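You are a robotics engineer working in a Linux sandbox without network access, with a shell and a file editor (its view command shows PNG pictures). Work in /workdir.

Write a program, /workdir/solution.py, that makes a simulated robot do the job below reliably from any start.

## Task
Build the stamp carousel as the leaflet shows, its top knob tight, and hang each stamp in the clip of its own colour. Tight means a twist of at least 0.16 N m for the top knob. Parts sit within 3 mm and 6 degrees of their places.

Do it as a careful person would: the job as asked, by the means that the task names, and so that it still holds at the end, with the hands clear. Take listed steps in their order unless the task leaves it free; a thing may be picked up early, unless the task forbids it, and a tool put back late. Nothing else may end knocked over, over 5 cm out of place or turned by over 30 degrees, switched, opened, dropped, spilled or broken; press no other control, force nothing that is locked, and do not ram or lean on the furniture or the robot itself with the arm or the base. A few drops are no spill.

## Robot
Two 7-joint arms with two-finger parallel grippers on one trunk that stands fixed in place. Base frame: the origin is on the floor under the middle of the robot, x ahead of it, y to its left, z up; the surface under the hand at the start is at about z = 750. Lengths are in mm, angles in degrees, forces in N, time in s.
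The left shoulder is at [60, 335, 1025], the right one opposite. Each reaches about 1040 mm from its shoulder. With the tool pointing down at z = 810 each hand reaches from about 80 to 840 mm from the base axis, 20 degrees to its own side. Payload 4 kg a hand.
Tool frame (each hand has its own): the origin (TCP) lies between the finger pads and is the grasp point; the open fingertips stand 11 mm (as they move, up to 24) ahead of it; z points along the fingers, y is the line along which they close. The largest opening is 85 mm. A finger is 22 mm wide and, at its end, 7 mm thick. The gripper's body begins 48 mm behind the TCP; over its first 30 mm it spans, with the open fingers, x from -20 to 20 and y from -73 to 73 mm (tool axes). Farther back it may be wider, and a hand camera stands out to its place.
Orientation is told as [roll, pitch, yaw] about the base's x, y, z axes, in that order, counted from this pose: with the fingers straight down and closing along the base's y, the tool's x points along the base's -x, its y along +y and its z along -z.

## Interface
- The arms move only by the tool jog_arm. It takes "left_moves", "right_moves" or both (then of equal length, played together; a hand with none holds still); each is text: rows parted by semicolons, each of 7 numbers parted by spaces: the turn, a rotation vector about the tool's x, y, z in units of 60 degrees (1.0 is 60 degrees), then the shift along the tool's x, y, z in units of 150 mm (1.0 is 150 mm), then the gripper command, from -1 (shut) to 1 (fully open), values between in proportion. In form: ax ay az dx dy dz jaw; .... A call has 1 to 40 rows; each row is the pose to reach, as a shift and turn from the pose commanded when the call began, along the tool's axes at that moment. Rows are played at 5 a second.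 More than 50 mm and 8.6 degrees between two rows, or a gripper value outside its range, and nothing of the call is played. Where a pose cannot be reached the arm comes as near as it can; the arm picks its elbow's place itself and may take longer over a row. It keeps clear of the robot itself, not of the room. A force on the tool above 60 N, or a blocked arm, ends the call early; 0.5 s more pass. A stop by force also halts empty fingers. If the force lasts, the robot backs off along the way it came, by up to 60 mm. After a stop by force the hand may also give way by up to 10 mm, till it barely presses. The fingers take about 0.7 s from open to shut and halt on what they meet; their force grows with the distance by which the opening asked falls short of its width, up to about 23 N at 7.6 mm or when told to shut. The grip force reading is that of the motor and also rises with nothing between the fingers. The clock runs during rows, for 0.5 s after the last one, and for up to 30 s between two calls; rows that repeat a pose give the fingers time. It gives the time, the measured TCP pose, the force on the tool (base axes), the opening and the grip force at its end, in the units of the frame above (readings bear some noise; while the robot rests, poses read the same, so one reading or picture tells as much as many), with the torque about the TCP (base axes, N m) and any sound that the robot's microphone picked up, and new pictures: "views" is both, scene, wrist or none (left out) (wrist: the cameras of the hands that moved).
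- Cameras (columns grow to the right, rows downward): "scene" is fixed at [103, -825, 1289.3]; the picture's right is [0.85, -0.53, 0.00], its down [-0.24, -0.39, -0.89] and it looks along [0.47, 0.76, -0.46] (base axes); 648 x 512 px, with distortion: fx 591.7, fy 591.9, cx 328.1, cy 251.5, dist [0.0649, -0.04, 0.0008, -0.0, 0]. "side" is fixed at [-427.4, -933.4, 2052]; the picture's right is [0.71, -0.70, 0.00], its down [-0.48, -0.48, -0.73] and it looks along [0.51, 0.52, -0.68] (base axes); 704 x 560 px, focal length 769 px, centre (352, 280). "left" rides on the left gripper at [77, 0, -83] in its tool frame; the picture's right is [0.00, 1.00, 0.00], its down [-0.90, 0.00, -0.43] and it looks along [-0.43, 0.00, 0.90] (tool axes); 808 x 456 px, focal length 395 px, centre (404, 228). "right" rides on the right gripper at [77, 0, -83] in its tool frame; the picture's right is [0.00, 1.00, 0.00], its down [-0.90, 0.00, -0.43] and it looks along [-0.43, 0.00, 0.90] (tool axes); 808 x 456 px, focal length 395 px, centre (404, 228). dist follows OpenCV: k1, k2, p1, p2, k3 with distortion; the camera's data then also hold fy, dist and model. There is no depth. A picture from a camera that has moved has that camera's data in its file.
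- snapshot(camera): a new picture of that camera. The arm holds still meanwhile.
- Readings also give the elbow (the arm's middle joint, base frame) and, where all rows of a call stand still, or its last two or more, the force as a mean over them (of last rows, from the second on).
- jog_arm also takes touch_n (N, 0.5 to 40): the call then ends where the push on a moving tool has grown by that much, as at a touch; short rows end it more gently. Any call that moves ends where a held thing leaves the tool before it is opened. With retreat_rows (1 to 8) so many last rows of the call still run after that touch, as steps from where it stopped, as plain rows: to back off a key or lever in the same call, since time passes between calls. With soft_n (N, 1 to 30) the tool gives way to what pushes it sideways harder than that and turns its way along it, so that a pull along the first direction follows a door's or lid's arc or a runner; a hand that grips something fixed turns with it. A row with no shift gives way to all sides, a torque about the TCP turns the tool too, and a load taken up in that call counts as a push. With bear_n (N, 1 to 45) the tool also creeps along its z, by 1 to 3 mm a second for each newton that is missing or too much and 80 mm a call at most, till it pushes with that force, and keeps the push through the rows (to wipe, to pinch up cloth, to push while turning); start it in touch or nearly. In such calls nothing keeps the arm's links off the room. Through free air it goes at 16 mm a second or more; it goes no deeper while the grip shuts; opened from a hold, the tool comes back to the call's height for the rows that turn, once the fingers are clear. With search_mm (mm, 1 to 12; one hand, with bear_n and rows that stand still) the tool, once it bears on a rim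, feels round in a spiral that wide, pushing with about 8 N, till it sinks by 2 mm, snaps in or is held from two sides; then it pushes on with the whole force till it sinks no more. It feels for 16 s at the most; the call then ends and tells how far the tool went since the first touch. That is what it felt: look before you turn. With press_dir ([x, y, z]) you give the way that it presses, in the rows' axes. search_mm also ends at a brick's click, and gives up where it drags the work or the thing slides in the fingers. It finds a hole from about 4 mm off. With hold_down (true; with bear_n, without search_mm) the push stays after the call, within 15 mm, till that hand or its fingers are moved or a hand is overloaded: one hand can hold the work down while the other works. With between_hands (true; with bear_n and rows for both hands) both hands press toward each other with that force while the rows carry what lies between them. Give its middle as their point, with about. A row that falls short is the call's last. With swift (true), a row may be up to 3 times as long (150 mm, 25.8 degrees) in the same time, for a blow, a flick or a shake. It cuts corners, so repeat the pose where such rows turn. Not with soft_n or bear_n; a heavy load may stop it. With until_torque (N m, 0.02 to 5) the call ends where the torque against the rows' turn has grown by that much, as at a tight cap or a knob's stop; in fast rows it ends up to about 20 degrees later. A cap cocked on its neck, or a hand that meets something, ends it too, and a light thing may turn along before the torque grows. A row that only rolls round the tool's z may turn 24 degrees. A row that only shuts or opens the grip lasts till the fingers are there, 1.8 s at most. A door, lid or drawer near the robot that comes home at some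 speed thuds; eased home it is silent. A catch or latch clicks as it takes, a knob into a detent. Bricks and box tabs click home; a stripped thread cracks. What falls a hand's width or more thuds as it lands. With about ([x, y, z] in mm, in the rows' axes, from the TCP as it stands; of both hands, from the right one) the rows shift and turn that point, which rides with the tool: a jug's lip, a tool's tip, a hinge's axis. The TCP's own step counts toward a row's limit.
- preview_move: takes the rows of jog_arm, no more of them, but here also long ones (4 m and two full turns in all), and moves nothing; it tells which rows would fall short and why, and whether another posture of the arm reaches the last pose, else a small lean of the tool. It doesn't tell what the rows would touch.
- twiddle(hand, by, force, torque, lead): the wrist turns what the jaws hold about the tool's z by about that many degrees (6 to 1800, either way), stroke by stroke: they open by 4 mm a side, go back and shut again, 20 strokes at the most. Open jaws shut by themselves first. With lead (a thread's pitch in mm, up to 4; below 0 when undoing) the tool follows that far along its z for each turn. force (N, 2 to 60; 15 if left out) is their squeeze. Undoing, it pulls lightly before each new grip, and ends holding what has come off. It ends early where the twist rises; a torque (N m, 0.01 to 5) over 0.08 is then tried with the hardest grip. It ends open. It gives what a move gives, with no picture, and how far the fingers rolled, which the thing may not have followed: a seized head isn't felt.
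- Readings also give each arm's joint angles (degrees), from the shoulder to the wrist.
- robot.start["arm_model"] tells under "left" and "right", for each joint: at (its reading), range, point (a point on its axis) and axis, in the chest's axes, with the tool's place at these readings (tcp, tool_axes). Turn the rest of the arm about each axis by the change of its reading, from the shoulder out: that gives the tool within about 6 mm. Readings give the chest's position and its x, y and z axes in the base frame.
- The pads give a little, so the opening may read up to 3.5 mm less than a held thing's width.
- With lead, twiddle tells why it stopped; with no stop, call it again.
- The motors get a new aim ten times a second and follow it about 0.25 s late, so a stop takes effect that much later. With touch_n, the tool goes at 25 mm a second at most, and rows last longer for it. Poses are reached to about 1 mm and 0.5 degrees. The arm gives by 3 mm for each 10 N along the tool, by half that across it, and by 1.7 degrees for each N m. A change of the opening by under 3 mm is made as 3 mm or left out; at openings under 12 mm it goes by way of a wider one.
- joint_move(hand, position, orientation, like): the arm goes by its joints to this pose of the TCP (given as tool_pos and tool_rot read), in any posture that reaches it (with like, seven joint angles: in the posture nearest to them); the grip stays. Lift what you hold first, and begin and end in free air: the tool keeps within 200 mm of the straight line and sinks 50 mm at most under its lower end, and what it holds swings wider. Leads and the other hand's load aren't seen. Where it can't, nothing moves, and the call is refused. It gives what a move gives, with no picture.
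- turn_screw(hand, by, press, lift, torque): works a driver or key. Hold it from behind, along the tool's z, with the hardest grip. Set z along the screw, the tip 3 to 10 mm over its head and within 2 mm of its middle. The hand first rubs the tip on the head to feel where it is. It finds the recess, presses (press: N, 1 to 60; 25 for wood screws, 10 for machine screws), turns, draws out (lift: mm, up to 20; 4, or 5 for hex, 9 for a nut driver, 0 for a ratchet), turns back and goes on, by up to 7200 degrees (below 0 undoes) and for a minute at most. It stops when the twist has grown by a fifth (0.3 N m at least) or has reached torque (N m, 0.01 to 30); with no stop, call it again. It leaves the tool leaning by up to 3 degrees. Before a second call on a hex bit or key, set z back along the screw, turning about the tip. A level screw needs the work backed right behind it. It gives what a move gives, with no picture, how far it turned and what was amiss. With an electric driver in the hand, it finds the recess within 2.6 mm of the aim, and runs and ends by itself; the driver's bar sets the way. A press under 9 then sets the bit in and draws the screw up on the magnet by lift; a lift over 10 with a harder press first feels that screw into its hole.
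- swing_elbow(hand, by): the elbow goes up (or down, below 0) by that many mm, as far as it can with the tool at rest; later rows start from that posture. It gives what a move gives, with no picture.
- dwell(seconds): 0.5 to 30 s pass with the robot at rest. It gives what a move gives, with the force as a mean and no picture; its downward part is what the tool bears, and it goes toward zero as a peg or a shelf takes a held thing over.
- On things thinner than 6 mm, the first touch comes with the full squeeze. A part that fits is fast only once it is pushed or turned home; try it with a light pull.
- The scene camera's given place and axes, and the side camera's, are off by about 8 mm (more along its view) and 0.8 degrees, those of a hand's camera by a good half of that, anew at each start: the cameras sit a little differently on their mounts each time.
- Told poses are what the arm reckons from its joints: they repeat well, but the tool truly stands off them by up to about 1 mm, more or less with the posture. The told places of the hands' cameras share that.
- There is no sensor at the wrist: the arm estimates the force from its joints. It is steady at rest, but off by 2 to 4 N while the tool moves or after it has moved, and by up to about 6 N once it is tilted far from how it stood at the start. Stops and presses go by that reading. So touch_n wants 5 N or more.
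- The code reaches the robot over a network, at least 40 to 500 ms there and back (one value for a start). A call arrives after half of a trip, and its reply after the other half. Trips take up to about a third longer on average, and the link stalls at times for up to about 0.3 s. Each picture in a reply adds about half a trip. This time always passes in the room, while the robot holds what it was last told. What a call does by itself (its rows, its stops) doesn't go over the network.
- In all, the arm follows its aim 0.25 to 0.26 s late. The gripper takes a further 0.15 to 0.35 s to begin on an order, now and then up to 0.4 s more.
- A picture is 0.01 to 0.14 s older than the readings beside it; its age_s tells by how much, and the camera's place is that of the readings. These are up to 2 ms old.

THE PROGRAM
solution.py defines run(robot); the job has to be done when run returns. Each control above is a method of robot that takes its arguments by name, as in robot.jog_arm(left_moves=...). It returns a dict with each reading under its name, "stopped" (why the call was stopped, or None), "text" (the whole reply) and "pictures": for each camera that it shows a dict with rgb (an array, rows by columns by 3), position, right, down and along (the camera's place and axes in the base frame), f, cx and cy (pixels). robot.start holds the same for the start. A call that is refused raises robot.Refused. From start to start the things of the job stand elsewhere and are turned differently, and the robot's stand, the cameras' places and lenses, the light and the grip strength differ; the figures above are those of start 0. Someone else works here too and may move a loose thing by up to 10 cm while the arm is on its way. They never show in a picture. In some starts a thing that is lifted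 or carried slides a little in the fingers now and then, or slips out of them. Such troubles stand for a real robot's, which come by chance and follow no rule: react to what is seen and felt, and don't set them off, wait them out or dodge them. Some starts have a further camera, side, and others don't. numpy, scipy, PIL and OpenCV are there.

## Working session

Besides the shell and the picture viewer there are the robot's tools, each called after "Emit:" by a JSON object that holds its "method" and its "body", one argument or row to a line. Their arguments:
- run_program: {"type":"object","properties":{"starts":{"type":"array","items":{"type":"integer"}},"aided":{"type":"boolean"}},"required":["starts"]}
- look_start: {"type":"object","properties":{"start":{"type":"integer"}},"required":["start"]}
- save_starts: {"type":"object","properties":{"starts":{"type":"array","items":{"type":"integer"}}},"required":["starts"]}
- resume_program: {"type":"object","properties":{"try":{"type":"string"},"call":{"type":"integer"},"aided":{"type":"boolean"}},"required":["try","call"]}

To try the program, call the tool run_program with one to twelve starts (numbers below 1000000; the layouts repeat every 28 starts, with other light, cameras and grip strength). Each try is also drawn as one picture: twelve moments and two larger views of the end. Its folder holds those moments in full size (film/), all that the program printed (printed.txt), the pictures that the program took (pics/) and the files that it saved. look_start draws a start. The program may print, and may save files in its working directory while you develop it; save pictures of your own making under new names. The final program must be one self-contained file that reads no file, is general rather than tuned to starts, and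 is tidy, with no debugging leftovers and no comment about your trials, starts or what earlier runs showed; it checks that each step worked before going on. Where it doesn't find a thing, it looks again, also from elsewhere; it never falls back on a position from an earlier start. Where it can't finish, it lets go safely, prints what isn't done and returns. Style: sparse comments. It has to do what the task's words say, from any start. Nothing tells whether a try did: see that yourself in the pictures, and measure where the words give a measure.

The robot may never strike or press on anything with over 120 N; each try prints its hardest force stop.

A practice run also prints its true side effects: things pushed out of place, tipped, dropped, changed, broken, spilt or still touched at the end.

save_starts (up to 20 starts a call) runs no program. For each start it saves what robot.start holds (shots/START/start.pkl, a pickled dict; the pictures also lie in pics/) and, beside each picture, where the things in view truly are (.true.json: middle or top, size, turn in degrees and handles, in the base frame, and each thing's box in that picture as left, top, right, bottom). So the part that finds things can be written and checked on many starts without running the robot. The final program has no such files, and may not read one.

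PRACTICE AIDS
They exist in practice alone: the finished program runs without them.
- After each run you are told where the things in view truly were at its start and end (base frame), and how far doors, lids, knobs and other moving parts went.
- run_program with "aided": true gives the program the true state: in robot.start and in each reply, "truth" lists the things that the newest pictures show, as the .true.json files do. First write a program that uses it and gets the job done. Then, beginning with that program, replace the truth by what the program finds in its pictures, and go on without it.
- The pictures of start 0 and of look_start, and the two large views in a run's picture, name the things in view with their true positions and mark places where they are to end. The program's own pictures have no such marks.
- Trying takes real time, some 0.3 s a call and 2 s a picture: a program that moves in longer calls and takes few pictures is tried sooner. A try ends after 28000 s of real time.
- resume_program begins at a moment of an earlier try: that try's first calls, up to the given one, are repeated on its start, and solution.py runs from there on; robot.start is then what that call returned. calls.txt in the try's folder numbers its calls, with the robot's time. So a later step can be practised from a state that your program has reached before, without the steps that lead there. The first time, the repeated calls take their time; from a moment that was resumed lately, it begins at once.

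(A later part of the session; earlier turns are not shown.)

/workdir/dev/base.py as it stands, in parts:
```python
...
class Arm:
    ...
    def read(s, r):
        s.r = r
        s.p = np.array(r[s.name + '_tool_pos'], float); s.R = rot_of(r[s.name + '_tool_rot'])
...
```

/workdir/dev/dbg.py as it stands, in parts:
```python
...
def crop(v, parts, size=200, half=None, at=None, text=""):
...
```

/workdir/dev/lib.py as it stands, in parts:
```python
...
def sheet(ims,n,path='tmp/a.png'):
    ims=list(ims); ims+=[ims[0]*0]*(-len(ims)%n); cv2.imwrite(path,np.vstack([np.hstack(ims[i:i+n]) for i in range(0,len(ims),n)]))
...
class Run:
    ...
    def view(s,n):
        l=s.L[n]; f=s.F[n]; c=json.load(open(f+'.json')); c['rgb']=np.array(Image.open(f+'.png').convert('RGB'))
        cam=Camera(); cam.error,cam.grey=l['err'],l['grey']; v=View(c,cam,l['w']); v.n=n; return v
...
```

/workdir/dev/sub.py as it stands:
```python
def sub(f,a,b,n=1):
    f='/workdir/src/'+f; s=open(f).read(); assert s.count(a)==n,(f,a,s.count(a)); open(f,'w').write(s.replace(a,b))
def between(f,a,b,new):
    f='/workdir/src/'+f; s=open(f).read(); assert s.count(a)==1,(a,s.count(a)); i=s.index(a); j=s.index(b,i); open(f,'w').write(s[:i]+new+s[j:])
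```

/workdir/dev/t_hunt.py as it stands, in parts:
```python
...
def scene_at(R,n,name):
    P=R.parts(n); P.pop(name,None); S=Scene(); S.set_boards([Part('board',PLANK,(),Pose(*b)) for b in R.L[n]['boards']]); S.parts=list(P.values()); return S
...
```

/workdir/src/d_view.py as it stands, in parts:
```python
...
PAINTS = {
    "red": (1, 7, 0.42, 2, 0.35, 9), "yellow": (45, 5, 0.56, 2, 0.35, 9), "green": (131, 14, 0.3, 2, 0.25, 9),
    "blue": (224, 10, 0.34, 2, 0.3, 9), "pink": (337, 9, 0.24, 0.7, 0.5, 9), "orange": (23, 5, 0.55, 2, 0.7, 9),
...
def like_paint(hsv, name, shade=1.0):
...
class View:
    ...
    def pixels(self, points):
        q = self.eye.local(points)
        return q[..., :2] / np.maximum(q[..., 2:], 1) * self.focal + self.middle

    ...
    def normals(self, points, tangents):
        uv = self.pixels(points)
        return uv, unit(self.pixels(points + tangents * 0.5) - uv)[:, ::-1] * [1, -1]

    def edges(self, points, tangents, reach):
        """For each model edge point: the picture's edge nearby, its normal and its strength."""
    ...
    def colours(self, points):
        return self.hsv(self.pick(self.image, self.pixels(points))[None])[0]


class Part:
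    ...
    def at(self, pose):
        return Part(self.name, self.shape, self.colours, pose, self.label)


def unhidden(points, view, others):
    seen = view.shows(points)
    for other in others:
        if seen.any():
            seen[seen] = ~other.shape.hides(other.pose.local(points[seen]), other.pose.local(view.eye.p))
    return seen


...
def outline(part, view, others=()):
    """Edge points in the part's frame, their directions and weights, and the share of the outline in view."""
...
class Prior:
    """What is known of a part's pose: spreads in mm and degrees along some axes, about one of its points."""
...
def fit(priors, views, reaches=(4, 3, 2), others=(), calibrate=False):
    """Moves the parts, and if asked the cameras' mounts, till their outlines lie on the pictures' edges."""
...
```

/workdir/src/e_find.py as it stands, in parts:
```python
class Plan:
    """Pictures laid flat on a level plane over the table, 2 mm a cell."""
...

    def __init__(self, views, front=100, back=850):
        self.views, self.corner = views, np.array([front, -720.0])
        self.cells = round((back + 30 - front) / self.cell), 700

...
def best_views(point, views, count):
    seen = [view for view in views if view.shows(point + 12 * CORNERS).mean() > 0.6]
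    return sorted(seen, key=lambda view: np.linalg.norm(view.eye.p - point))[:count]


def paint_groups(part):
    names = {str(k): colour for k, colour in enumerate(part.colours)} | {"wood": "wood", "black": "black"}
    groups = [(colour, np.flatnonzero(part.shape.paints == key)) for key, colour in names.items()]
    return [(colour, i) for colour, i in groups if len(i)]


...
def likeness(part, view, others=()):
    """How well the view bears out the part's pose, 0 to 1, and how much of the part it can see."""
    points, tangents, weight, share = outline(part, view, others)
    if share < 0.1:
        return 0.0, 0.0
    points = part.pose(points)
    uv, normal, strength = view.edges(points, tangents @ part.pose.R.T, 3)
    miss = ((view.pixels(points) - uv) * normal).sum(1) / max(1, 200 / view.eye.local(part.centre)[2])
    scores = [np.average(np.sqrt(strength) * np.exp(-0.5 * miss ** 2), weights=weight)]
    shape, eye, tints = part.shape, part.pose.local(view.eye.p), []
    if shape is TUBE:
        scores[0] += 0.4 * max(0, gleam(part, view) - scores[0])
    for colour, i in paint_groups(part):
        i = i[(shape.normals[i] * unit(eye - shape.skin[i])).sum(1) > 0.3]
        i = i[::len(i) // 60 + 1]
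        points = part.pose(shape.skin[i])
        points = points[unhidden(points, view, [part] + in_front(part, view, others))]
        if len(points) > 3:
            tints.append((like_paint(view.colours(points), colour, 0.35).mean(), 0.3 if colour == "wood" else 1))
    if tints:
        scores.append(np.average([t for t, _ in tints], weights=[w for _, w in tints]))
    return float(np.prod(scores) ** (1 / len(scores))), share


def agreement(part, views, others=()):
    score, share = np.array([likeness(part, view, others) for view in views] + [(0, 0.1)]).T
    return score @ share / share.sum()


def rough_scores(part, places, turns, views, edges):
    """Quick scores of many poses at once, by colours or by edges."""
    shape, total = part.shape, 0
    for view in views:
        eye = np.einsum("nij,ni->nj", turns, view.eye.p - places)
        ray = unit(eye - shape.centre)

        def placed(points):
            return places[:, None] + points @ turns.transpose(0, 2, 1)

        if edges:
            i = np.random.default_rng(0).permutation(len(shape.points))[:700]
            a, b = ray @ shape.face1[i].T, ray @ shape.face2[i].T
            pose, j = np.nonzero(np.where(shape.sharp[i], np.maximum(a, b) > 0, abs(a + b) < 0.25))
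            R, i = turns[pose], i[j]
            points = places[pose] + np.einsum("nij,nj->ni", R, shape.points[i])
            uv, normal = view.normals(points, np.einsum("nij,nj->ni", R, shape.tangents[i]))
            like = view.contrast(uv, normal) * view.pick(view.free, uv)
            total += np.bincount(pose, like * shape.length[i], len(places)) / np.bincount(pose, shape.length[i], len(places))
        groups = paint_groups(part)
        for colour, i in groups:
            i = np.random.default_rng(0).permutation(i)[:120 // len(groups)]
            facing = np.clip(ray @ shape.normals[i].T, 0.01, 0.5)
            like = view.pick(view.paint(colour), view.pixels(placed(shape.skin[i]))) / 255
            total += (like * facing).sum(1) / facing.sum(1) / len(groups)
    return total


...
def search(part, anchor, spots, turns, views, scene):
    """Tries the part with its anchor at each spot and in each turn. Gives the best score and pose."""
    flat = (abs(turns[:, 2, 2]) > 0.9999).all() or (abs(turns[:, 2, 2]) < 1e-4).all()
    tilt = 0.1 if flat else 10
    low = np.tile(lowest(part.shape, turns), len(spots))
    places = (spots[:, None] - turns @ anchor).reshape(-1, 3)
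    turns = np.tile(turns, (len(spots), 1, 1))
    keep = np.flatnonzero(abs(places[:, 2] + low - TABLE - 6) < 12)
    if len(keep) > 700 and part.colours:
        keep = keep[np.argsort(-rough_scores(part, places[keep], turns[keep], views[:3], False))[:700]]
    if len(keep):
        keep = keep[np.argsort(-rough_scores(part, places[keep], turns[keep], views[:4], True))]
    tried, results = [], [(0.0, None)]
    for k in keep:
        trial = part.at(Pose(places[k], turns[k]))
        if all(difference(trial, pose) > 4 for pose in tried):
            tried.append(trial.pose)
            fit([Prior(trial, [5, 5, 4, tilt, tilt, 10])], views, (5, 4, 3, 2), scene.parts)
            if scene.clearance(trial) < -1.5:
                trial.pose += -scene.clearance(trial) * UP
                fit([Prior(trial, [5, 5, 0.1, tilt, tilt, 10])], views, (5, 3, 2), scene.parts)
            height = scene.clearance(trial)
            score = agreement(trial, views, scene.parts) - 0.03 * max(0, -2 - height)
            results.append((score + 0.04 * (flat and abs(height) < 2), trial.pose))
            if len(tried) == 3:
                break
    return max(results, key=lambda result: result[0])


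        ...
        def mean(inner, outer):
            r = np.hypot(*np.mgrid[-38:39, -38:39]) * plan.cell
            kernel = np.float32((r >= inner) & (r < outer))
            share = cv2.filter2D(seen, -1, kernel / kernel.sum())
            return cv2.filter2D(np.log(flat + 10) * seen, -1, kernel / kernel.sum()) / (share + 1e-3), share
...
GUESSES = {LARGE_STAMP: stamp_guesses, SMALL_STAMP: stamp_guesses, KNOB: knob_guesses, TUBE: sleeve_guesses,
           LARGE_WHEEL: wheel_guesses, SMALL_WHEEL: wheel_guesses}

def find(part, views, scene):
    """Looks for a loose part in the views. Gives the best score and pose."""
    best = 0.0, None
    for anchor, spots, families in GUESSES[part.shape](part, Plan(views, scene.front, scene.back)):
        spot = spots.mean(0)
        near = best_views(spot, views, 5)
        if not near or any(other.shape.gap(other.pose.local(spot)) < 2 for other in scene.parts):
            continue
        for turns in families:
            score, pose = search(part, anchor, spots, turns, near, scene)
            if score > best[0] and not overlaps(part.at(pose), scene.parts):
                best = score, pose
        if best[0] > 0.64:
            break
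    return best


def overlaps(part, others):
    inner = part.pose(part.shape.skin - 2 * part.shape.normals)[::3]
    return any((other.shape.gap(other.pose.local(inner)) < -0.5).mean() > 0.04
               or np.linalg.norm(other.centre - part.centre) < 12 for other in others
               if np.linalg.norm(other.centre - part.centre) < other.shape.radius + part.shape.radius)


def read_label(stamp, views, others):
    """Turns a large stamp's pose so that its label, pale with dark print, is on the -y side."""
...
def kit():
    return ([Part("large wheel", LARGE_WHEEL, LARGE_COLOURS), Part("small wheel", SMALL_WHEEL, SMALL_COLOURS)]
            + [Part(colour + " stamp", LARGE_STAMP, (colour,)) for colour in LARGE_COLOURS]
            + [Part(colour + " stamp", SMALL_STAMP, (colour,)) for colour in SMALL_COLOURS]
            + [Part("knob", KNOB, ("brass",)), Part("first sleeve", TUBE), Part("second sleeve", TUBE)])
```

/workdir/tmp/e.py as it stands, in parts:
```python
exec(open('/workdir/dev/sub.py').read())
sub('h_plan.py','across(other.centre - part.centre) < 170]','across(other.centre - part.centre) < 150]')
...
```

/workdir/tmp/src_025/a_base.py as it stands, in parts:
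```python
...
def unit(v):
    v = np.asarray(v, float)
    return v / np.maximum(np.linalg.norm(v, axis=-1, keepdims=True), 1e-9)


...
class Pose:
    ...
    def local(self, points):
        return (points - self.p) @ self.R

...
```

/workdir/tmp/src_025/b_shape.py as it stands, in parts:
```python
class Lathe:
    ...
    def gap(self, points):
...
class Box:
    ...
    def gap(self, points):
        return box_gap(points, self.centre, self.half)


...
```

View /workdir/tmp/a.png

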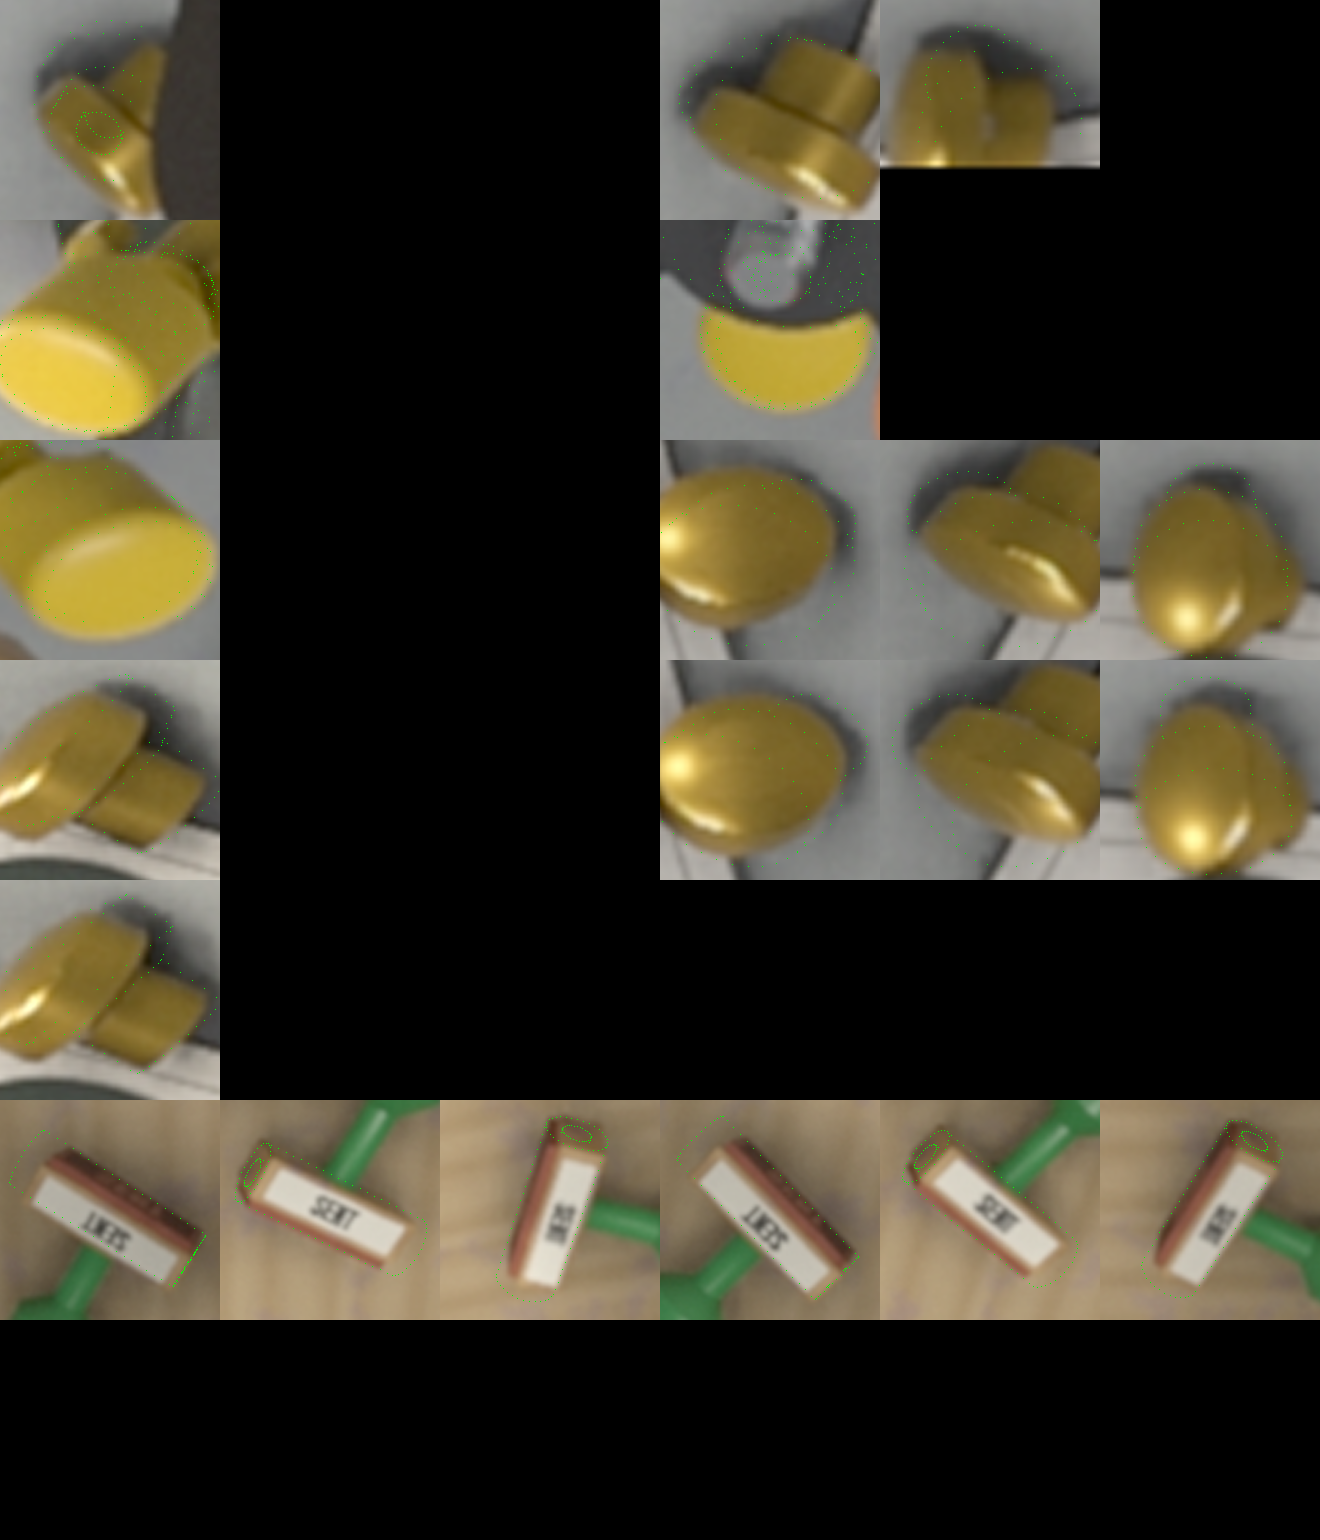

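```bash
cd /workdir && cp -r src tmp/src_026 && cat dev/sub.py dev/t_find2.py && python - <<'E'
exec(open('dev/sub.py').read())
f='src/e_find.py'
sub(f,'''    def __init__(self, views, front=100, back=850):
        self.views, self.corner = views, np.array([front, -720.0])
        self.cells = round((back + 30 - front) / self.cell), 700''','''    def __init__(self, views, front=100, back=880):
        self.views, self.corner = views, np.array([front, -720.0])
        self.cells = round((back - front) / self.cell), 700''')
sub(f,'''def paint_groups(part):
''','''def paint_groups(part):
    """The part's colours, each with its weight and its points. Wood tells little, since the boards are of wood too."""
''')
sub(f,'''    return [(colour, i) for colour, i in groups if len(i)]''','''    return [(colour, 0.3 if colour == "wood" else 1, i) for colour, i in groups if len(i)]''')
sub(f,'''    for colour, i in paint_groups(part):
        i = i[(shape''','''    for colour, worth, i in paint_groups(part):
        i = i[(shape''')
sub(f,'''0.35).mean(), 0.3 if colour == "wood" else 1))''','''0.35).mean(), worth))''')
sub(f,'''        groups = paint_groups(part)
        for colour, i in groups:
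''','''        groups = [(colour, i) for colour, worth, i in paint_groups(part) if worth == 1]
        for colour, i in groups:
''')
between(f,'def find(part, views, scene):','def overlaps','''def find(part, views, scene):
    """Looks for a loose part in the views, last of all along the leaflets. Gives the best score and pose."""
    best = 0.0, None
    zones = (scene.front, scene.back + 30), (scene.back - 20, scene.back + 140)
    for anchor, spots, families in (guess for zone in zones for guess in GUESSES[part.shape](part, Plan(views, *zone))):
        spot = spots.mean(0)
        near = best_views(spot, views, 5)
        if not near or any(other.shape.gap(other.pose.local(spot)) < 2 for other in scene.parts):
            continue
        for turns in families:
            score, pose = search(part, anchor, spots, turns, near, scene)
            if score > best[0] and not overlaps(part.at(pose), scene.parts):
                # A single view cannot tell how far off a thing is.
                shares = sorted(outline(part.at(pose), view, scene.parts)[3] for view in near)
                best = max(best, (score if sum(shares[:-1]) > 0.35 else min(score, 0.45), pose), key=lambda result: result[0])
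        if best[0] > 0.64:
            break
    return best


''')
E
sed -n '/^def find(/,/^def overlaps/p' src/e_find.py | head -30
```

```text
def sub(f,a,b,n=1):
    f='/workdir/src/'+f; s=open(f).read(); assert s.count(a)==n,(f,a,s.count(a)); open(f,'w').write(s.replace(a,b))
def between(f,a,b,new):
    f='/workdir/src/'+f; s=open(f).read(); assert s.count(a)==1,(a,s.count(a)); i=s.index(a); j=s.index(b,i); open(f,'w').write(s[:i]+new+s[j:])
exec(open('/workdir/dev/lib.py').read())
def survey_views(d):
    if len(d)<3: return load_views(int(d))+(int(d),)
    R=Run(d); C={'left':Camera(),'right':Camera()}; V=[]
    for h in C:
        f=R.d+'/pics/000_%s.png'%h
        if os.path.exists(f):
            c=json.load(open(f[:-4]+'.json')); c['rgb']=np.array(Image.open(f).convert('RGB')); v=View(c,C[h],85.); v.hand=h; V.append(v)
    for n,l in R.L.items():
        if len(l['parts'])>2: break
        v=R.view(n); v.camera=C[l['arm']]; v.hand=l['arm']; v.remount(); V.append(v)
    return V,C,int(d.split('start')[1])%28
if __name__=='__main__':
  for d in sys.argv[1].split(','):
    V,C,s=survey_views(d); T=truth_of(s); t0=time.time()
    for h in C: W=[v for v in V if v.hand==h]; calibrate_on_pads(W); balance_colours(W)
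    sc,pose=find_foot(V); foot=Part('foot',FOOT,(),pose); B=find_boards(V)
    fit([Prior(p,[10,10,.3,.05,.05,5]) for p in [foot]+B],V,(8,5,3,2,2),calibrate=True); S=Scene(); S.set_boards(B)
    line='%s foot %.2f'%(d[-2:],sc); known=S.parts=[foot]
    for p in kit():
        sc,p.pose=find(p,V,S)
        if p.pose is None: line+=' MISSING '+p.name; continue
        known.append(p); t=match(p,T); e=p.centre-t['centre']; l=lean(p.pose.R); dl=l-t['tilt'] if p.shape is not TUBE else abs(wrap(l,180))-abs(wrap(t['tilt'],180))
        line+=' %s%s%.0f'%(p.name[:2],'_' if 45<l<135 else '',100*sc)+(' BAD %s %.0f'%(e.round(1),dl) if np.linalg.norm(e)>3 or abs(dl)>4 else '')
    if 'false' in sys.argv:
        line+=' || false'
        for p in kit()[(-2 if 'sl' in sys.argv else 2):-1]:
            p.name+='x'; sc,p.pose=find(p,V,S)
            if sc>.4: line+=' %s%.0f%s'%(p.name[:2],100*sc,p.centre.round().astype(int))
    print(line,'%.0fs'%(time.time()-t0),flush=True)
def find(part, views, scene):
    """Looks for a loose part in the views. Gives the best score and pose."""
    best = 0.0, None
    for anchor, spots, families in GUESSES[part.shape](part, Plan(views, scene.front, scene.back)):
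        spot = spots.mean(0)
        near = best_views(spot, views, 5)
        if not near or any(other.shape.gap(other.pose.local(spot)) < 2 for other in scene.parts):
            continue
        for turns in families:
            score, pose = search(part, anchor, spots, turns, near, scene)
            if score > best[0] and not overlaps(part.at(pose), scene.parts):
                best = score, pose
        if best[0] > 0.64:
            break
    return best


def overlaps(part, others):Traceback (most recent call last):
  File "<stdin>", line 3, in <module>
  File "<string>", line 2, in sub
FileNotFoundError: [Errno 2] No such file or directory: '/workdir/src/src/e_find.py'
```

```bash
cd /workdir && python - <<'E'
exec(open('dev/sub.py').read())
f='e_find.py'
sub(f,'''    def __init__(self, views, front=100, back=850):
        self.views, self.corner = views, np.array([front, -720.0])
        self.cells = round((back + 30 - front) / self.cell), 700''','''    def __init__(self, views, front=100, back=880):
        self.views, self.corner = views, np.array([front, -720.0])
        self.cells = round((back - front) / self.cell), 700''')
sub(f,'''def paint_groups(part):
''','''def paint_groups(part):
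    """The part's colours, each with its weight and its points. Wood tells little, since the boards are of wood too."""
''')
sub(f,'''    return [(colour, i) for colour, i in groups if len(i)]''','''    return [(colour, 0.3 if colour == "wood" else 1, i) for colour, i in groups if len(i)]''')
sub(f,'''    for colour, i in paint_groups(part):
        i = i[(shape''','''    for colour, worth, i in paint_groups(part):
        i = i[(shape''')
sub(f,'''0.35).mean(), 0.3 if colour == "wood" else 1))''','''0.35).mean(), worth))''')
sub(f,'''        groups = paint_groups(part)
        for colour, i in groups:
''','''        groups = [(colour, i) for colour, worth, i in paint_groups(part) if worth == 1]
        for colour, i in groups:
''')
between(f,'def find(part, views, scene):','def overlaps','''def find(part, views, scene):
    """Looks for a loose part in the views, last of all along the leaflets. Gives the best score and pose."""
    best = 0.0, None
    zones = (scene.front, scene.back + 30), (scene.back - 20, scene.back + 140)
    for anchor, spots, families in (guess for zone in zones for guess in GUESSES[part.shape](part, Plan(views, *zone))):
        spot = spots.mean(0)
        near = best_views(spot, views, 5)
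        if not near or any(other.shape.gap(other.pose.local(spot)) < 2 for other in scene.parts):
            continue
        for turns in families:
            score, pose = search(part, anchor, spots, turns, near, scene)
            if score > best[0] and not overlaps(part.at(pose), scene.parts):
                # A single view cannot tell how far off a thing is.
                if sum(sorted(outline(part.at(pose), view, scene.parts)[3] for view in near)[:-1]) < 0.35:
                    score = min(score, 0.45)
                best = (score, pose) if score > best[0] else best
        if best[0] > 0.64:
            break
    return best


''')
E
export OMP_NUM_THREADS=1 OPENBLAS_NUM_THREADS=1; (python dev/t_hunt.py 026_start15 green; python dev/t_hunt.py 026_start18 knob all) > tmp/o15.txt & python dev/t_find2.py 0,3,7,10,11,13; wait; cat tmp/o15.txt
```

```text
0 foot 0.77 la69 BAD [ 1.1 -0.7  1.5] -5 sm80 re79 ye81 gr_61 bl76 pi_85 or81 te77 pu75 kn74 fi92 se83 53s
3 foot 0.61 la79 sm83 re80 ye82 gr71 bl_80 pi77 or81 te_85 pu77 kn86 fi91 se_88 51s
7 foot 0.50 la79 sm83 re77 ye_84 gr_73 bl75 pi78 or82 te78 pu81 kn86 fi92 se82 39s
10 foot 0.58 la82 sm76 re79 ye85 gr73 bl_80 pi76 or83 te82 pu81 kn83 fi82 se90 33s
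11 foot 0.76 la79 sm83 re81 ye_81 gr_72 bl80 pi_87 or82 te81 pu80 kn86 fi93 se_89 35s
13 foot 0.47 la79 sm81 re_70 ye74 gr_72 bl78 pi80 or80 te76 pu73 kn84 fi89 se83 32s
026_start15 266 3 green stamp [484. 237. 770.] vis 3 0.56 OK (array([484.28, 237.78, 770.  ]), 'lean 89') 9.0s
026_start15 272 6 green stamp [484. 237. 770.] vis 6 0.56 OK (array([484.09, 238.02, 769.49]), 'lean 86') 10.8s
026_start15 286 6 green stamp [484. 237. 770.] vis 0 0.42 wrong (array([ 786.78, -202.16,  776.05]), 'lean 116') 4.8s
026_start18 467 3 knob [ 693. -235.  763.] vis 0 0.45 wrong (array([ 682.21, -218.56,  770.36]), 'lean 0') 2.7s
026_start18 488 3 knob [ 693. -235.  763.] vis 2 0.51 wrong (array([ 679.57, -220.74,  772.64]), 'lean 34') 3.2s
026_start18 496 6 knob [ 693. -235.  763.] vis 0 0.45 wrong (array([493.25, -77.83, 776.99]), 'lean 0') 2.3s
026_start18 509 3 knob [ 693. -235.  763.] vis 0 0.45 wrong (array([390.56,  15.  , 766.02]), 'lean 47') 2.0s
026_start18 516 6 knob [ 693. -235.  763.] vis 0 0.22 wrong (array([791.24, 151.02, 764.31]), 'lean 0') 5.0s
026_start18 529 6 knob [ 693. -235.  763.] vis 3 0.80 OK (array([ 694.32, -233.81,  764.04]), 'lean 69') 5.0s
026_start18 545 3 knob [ 693. -235.  763.] vis 0 0.00 wrong None 1.8s
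026_start18 551 6 knob [ 693. -235.  763.] vis 0 0.24 wrong (array([374.46, -90.94, 765.05]), 'lean 59') 6.5s
026_start18 564 6 knob [ 693. -235.  763.] vis 3 0.80 OK (array([ 694.46, -233.84,  764.21]), 'lean 68') 10.3s
026_start18 589 3 knob [ 693. -235.  763.] vis 1 0.45 wrong (array([ 679.14, -222.64,  774.47]), 'lean 79') 4.7s
026_start18 595 6 knob [ 693. -235.  763.] vis 0 0.09 wrong (array([464.24, -63.55, 777.63]), 'lean 0') 8.7s
026_start18 608 6 knob [ 693. -235.  763.] vis 3 0.82 OK (array([ 694.57, -234.  ,  763.72]), 'lean 68') 5.3s
026_start18 627 3 knob [ 693. -235.  763.] vis 1 0.45 wrong (array([ 674.08, -218.09,  770.29]), 'lean 0') 3.6s
```

```bash
cd /workdir && sed -n 1,150p src/b_shape.py; cat > tmp/v.py <<'E'
exec(open('dev/t_hunt.py').read().split("if __name__")[0])
R=Run('026_start15'); ns=[266,268,270]; V=[R.view(n) for n in ns]; S=scene_at(R,270,'green stamp')
p={k.name:k for k in kit()}['green stamp']; sc,p.pose=find(p,V,S)
def parts(part,view):
    points, tangents, weight, share = outline(part, view)
    points = part.pose(points)
    uv, normal, strength = view.edges(points, tangents @ part.pose.R.T, 3)
    miss = ((view.pixels(points) - uv) * normal).sum(1) / max(1, 200 / view.eye.local(part.centre)[2])
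    out=[np.average(np.sqrt(strength) * np.exp(-0.5 * miss ** 2), weights=weight),np.average(np.sqrt(strength),weights=weight)]
    shape, eye= part.shape, part.pose.local(view.eye.p)
    for colour, worth, i in paint_groups(part):
        i = i[(shape.normals[i] * unit(eye - shape.skin[i])).sum(1) > 0.3]; points = part.pose(shape.skin[i]); points = points[unhidden(points, view, [part])]
        out+=[like_paint(view.colours(points), colour, 0.35).mean(),*np.median(view.colours(points),0)]
    return np.array(out)
ims=[]
for k in range(2):
    print(agreement(p,V),p.label); [print(parts(p,v)) for v in V]; ims+=[crop(v,[p],420) for v in V]
    read_label(p,V,[]); fit([Prior(p,[5,5,4,10,10,10])],V)
sheet(ims,3)
E
OMP_NUM_THREADS=1 python tmp/v.py
```

```text
class Lathe:
    """A turned solid; with mouth, a sector round the heading 'facing' is cut away."""

    def __init__(self, profile, paint, at=(0, 0), mouth=0.0, facing=0.0, sides=32):
        self.paint, self.at, self.mouth, self.axes = paint, np.array([*at, 0.0]), mouth, yawed(facing)
        profile = np.array(profile, float)
        a = np.radians(facing + np.linspace(mouth, 360 - mouth, sides + 1))
        r, z = profile.T
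        self.grid = self.at + np.stack([np.outer(np.cos(a), r), np.outer(np.sin(a), r), np.tile(z, (len(a), 1))], -1)
        self.low, self.high, self.wide = z.min() - 3, z.max() + 3, r.max() + 3
        section = np.zeros((int((self.high - self.low) * 5) + 1, int(self.wide * 5) + 1), np.uint8)
        cv2.fillPoly(section, [np.rint((profile - [0, self.low]) * 5).astype(np.int32)], 1)
        outer, inner = (cv2.distanceTransform(m, cv2.DIST_L2, 5) for m in (1 - section, section))
        self.table = (outer - inner + section) / 5

    def gap(self, points):
        x, y, z = np.moveaxis((points - self.at) @ self.axes, -1, 0)
        r = np.hypot(x, y)
        rc, zc = np.minimum(r, self.wide), np.clip(z, self.low, self.high)
        d = self.table[((zc - self.low) * 5).astype(int), (rc * 5).astype(int)] + np.hypot(r - rc, z - zc)
        if self.mouth:
            a = math.radians(self.mouth)
            d = np.maximum(d, x * math.sin(a) - abs(y) * math.cos(a))
        return d


class Box:
    mouth = 0.0

    def __init__(self, hx, hy, bottom, top, paint, at=(0, 0)):
        self.paint = paint
        self.centre, self.half = np.array([*at, (bottom + top) / 2]), np.array([hx, hy, (top - bottom) / 2])
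        corners = (1, -1), (1, 1), (-1, 1), (-1, -1), (1, -1)
        self.grid = self.centre + self.half * np.array([[[0, 0, -1], [x, y, -1], [x, y, 1], [0, 0, 1]] for x, y in corners])

    def gap(self, points):
        return box_gap(points, self.centre, self.half)


def box_gap(points, centre, half):
    q = abs(points - centre) - half
    return np.linalg.norm(np.maximum(q, 0), axis=-1) + np.minimum(q.max(-1), 0)


class Shape:
    """Edges for fitting to pictures and surface points for colours and clearances."""

    def __init__(self, *solids, pitch=2.5):
        self.solids = solids
        edges, skin = [], []

        def edge(a, b, n1, n2):
            length = np.linalg.norm(b - a)
            if length > 1e-6 and n1 @ n2 < 0.99999:
                n = max(1, round(length / pitch))
                for t in (np.arange(n) + 0.5) / n:
                    edges.append([*(a + (b - a) * t), *((b - a) / length), *n1, *n2, length / n / pitch])

        for index, solid in enumerate(solids):
            G = solid.grid
            N = unit(cross(G[1:, 1:] - G[:-1, :-1], G[:-1, 1:] - G[1:, :-1]))
            hollow = np.allclose(G[0, 0], G[0, -1])
            for i, j in np.ndindex(N.shape[:2]):
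                if j or hollow:
                    edge(G[i, j], G[i + 1, j], N[i, j - 1], N[i, j])
                if i or not solid.mouth:
                    edge(G[i, j], G[i, j + 1], N[i - 1, j], N[i, j])
                (a, b), (c, d) = G[i:i + 2, j:j + 2]
                along = int(np.linalg.norm(b - a) / pitch) + 1
                for t in (np.arange(along) + 0.5) / along:
                    e, f = a + (b - a) * t, c + (d - c) * t
                    n = int(np.linalg.norm(f - e) / pitch) + 1
                    skin += [[*(e + (f - e) * (k + 0.5) / n), *N[i, j], index] for k in range(n)]
            for j in range(N.shape[1] if solid.mouth else 0):
                edge(G[0, j], G[0, j + 1], N[0, j], unit(G[0, 0] - G[1, 0]))
                edge(G[-1, j], G[-1, j + 1], N[-1, j], unit(G[-1, 0] - G[-2, 0]))
        edges, skin = np.array(edges), np.array(skin)
        edges = edges[self.gap(edges[:, :3]) > -0.4]
        self.points, self.tangents, self.face1, self.face2 = (edges[:, k:k + 3] for k in (0, 3, 6, 9))
        self.length, self.sharp = edges[:, 12], (self.face1 * self.face2).sum(1) < 0.8
        skin = skin[self.gap(skin[:, :3] + skin[:, 3:6]) > 0.3]
        skin = skin[np.unique(np.c_[skin[:, :3] // pitch, np.rint(skin[:, 3:6])], axis=0, return_index=True)[1]]
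        self.skin, self.normals = skin[:, :3], skin[:, 3:6]
        self.paints = np.array([solid.paint for solid in solids])[skin[:, 6].astype(int)]
        self.cloud = np.vstack([self.skin, self.points[self.sharp]])
        self.height = max(solid.grid[..., 2].max() for solid in solids)
        self.centre = UP * self.height / 2
        self.radius = np.linalg.norm(self.cloud - self.centre, axis=1).max()

    def gap(self, points):
        return np.min([solid.gap(points) for solid in self.solids], 0)

    def hides(self, points, eye):
        """Which points lie behind this shape; all in its own frame."""
        ray, to_centre = unit(eye - points), self.centre - points
        middle = (ray * to_centre).sum(1)
        chord = np.sqrt(np.maximum(self.radius ** 2 + middle ** 2 - (to_centre ** 2).sum(1), 0))
        t, end = np.maximum(middle - chord, 1.5), middle + chord
        hidden = np.zeros(len(points), bool)
        live = np.flatnonzero(t < end)
        while len(live):
            steps = t[live, None] + [0, 2, 4]
            gap = self.gap(points[live, None] + ray[live, None] * steps[..., None])
            hidden[live] = gap.min(1) < -0.35
            t[live] += 4 + np.maximum(gap[:, 2], 2)
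            live = live[~hidden[live] & (t[live] < end[live])]
        return hidden

    def outline(self, eye):
        """The edge points seen from there, and their weights."""
        ray = eye - self.points
        a, b = (self.face1 * ray).sum(1) > 0, (self.face2 * ray).sum(1) > 0
        i = np.flatnonzero((a != b) | (self.sharp & a & b))
        i = i[~self.hides(self.points[i], eye)]
        broadside = np.linalg.norm(cross(self.tangents[i], unit(ray[i])), axis=1)
        return i, self.length[i] * broadside * np.where(a[i] != b[i], 1, 0.45)


HUB, SLEEVE, FOOT_TOP, SPINDLE_TOP = 17.0, 52.0, 18.0, 167.5


def wheel_shape(reach):
    solids = [Lathe([(4.25, 0), (14, 0), (14, HUB), (4.25, HUB), (4.25, 0)], "black")]
    for k in range(4):
        way, half = toward(90 * k)[:2], (reach - 26) / 2
        solids.append(Box(*((5, half) if k % 2 else (half, 5)), 0, 5, "black", way * reach / 2))
        solids.append(Lathe([(8, 0), (14, 0), (14, 5), (8, 5), (8, 0)], str(k), way * reach, 45, 90 * k, 20))
    shape = Shape(*solids)
    shape.reach, shape.bands = reach, [(12.5, 14, 5.5)]
    return shape


def stamp_shape(hx, hy, block, neck, head, radius, height):
    handle = [(0, block), (6.4, block), (5, block + 2.7), (5, neck), (radius, head), (radius, height - 3.8),
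              (radius - 0.6, height - 1.2), (radius - 2.1, height), (0, height)]
    shape = Shape(Box(hx - 1, hy - 1.1, 0, 3, "rubber"), Box(hx, hy, 3, block, "wood"), Lathe(handle, "0"))
    shape.head, shape.bands = head, [((head + height - 3.8) / 2, radius, 6)]
    shape.length[shape.points[:, 2] > block + 0.1] *= 1.5
    shape.length[(np.hypot(*shape.points[:, :2].T) < 7) & (shape.points[:, 2] < neck)] *= 2
    shape.seat = neck + (head - neck) * 3 / (radius - 5)
    return shape


FOOT = Shape(Lathe([(0, 0), (59.7, 0), (59.7, 8), (58.5, 9.3), (9, 16), (0, 16)], "enamel", sides=72),
             Lathe([(0, 14), (3.75, 14), (3.75, SPINDLE_TOP - 2.5), (2.7, SPINDLE_TOP), (0, SPINDLE_TOP)], "steel", sides=24))
TUBE = Shape(Lathe([(4.2, 0), (9, 0), (9, SLEEVE), (4.2, SLEEVE), (4.2, 0)], "steel"))
KNOB = Shape(Lathe([(0, 10), (4, 10), (4, 0), (9, 0), (9, 13), (14.7, 16.5), (14.7, 26), (8, 28.2), (0, 29)], "0"))
PLANK = Shape(Box(135, 105, 0, BOARD, "wood"), pitch=8)
0.5613742160729983 0.0
[  0.57   0.91   0.63 125.47   0.52   0.56   0.28  22.87   0.09   1.33]
[  0.62   0.93   0.59 121.71   0.51   0.68   0.48  24.49   0.24   1.18]
[  0.6    0.95   0.67 124.69   0.53   0.63   0.33  24.64   0.13   1.22]
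0.5987524165082075 20.0
[  0.66   0.92   0.64 126.04   0.52   0.57   0.26  23.25   0.09   1.3 ]
[  0.68   0.96   0.59 123.74   0.52   0.67   0.46  24.41   0.24   1.2 ]
[  0.67   0.95   0.69 125.91   0.55   0.64   0.36  24.07   0.11   1.21]
```

View /workdir/tmp/a.png

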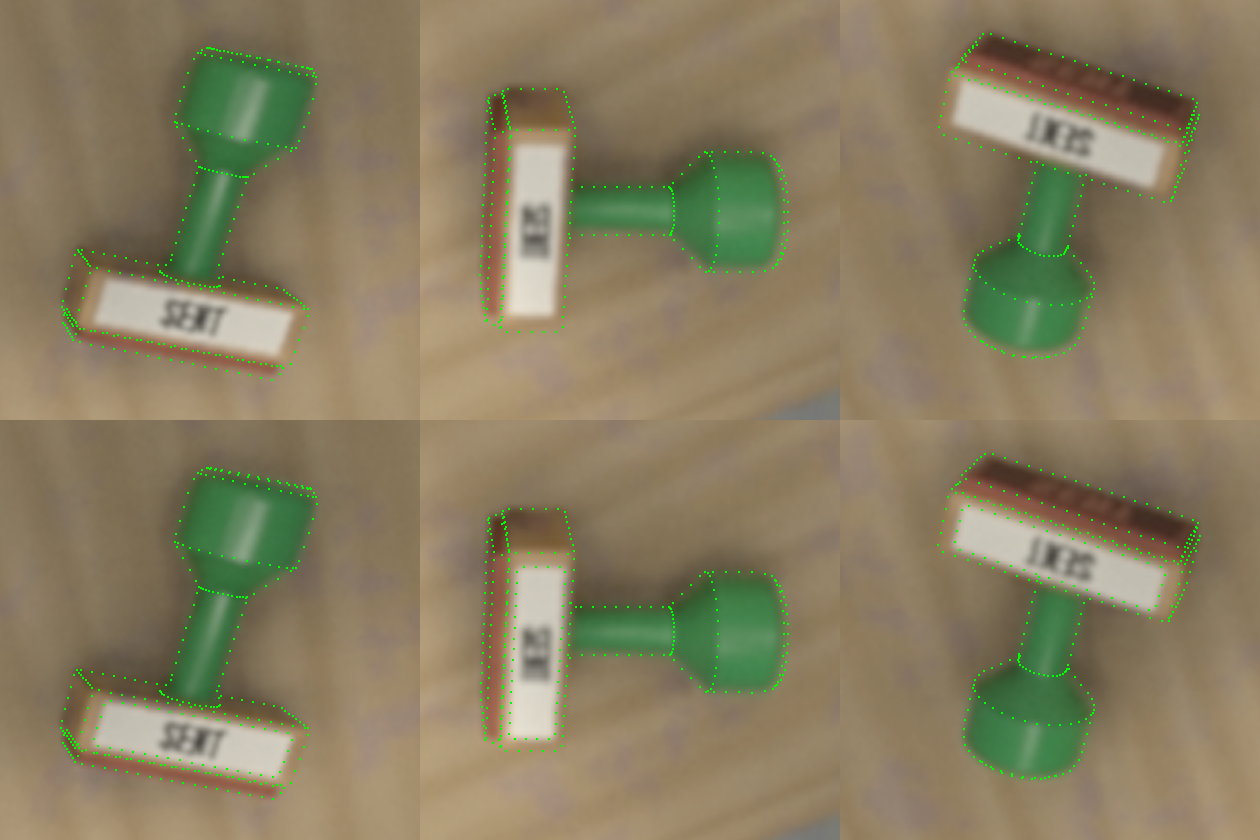

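```bash
cd /workdir && sed -n 150,162p src/b_shape.py && python - <<'E'
exec(open('dev/sub.py').read())
sub('d_view.py','"green": (131, 14, 0.3, 2, 0.25, 9)','"green": (124, 19, 0.3, 2, 0.25, 9)')
sub('e_find.py','''            fit([Prior(trial, [5, 5, 4, tilt, tilt, 10])], views, (5, 4, 3, 2), scene.parts)
''','''            fit([Prior(trial, [5, 5, 4, tilt, tilt, 10])], views, (5, 4), scene.parts)
            read_label(trial, views, scene.parts)
            fit([Prior(trial, [5, 5, 4, tilt, tilt, 10])], views, (3, 2), scene.parts)
''')
E
```

```text
PLANK = Shape(Box(135, 105, 0, BOARD, "wood"), pitch=8)
LARGE_WHEEL, SMALL_WHEEL = wheel_shape(64), wheel_shape(40)
LARGE_STAMP = stamp_shape(23.2, 10.2, 15.8, 38, 45.5, 12.5, 60)
SMALL_STAMP = stamp_shape(12.2, 12.2, 10.4, 29.5, 36, 11.3, 50.5)
SMALL_STAMP.paints[np.linalg.norm(SMALL_STAMP.skin - UP * SMALL_STAMP.height, axis=1) < 7] = "label"
LABEL = np.array([(x, -10.2, z, 1, 0, 0, 0.7) for x in np.linspace(-19, 19, 16) for z in (4.7, 14.2)]
                 + [(x, -10.2, z, 0, 0, 1, 1) for x in (-20.2, 20.2) for z in (6, 8.3, 10.6, 13)])
# Where the pads may close on a part: height on its axis, radius there, and how far the fingertips reach past.
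TUBE.bands, KNOB.bands, FOOT.bands = [(SLEEVE - 10, 9, 5)], [(21.3, 14.7, 6), (5, 9, 4.5)], [(SPINDLE_TOP - 24, 3.75, 10)]


def fingertip(opening):
    """How far the fingertips stand ahead of the TCP."""
```

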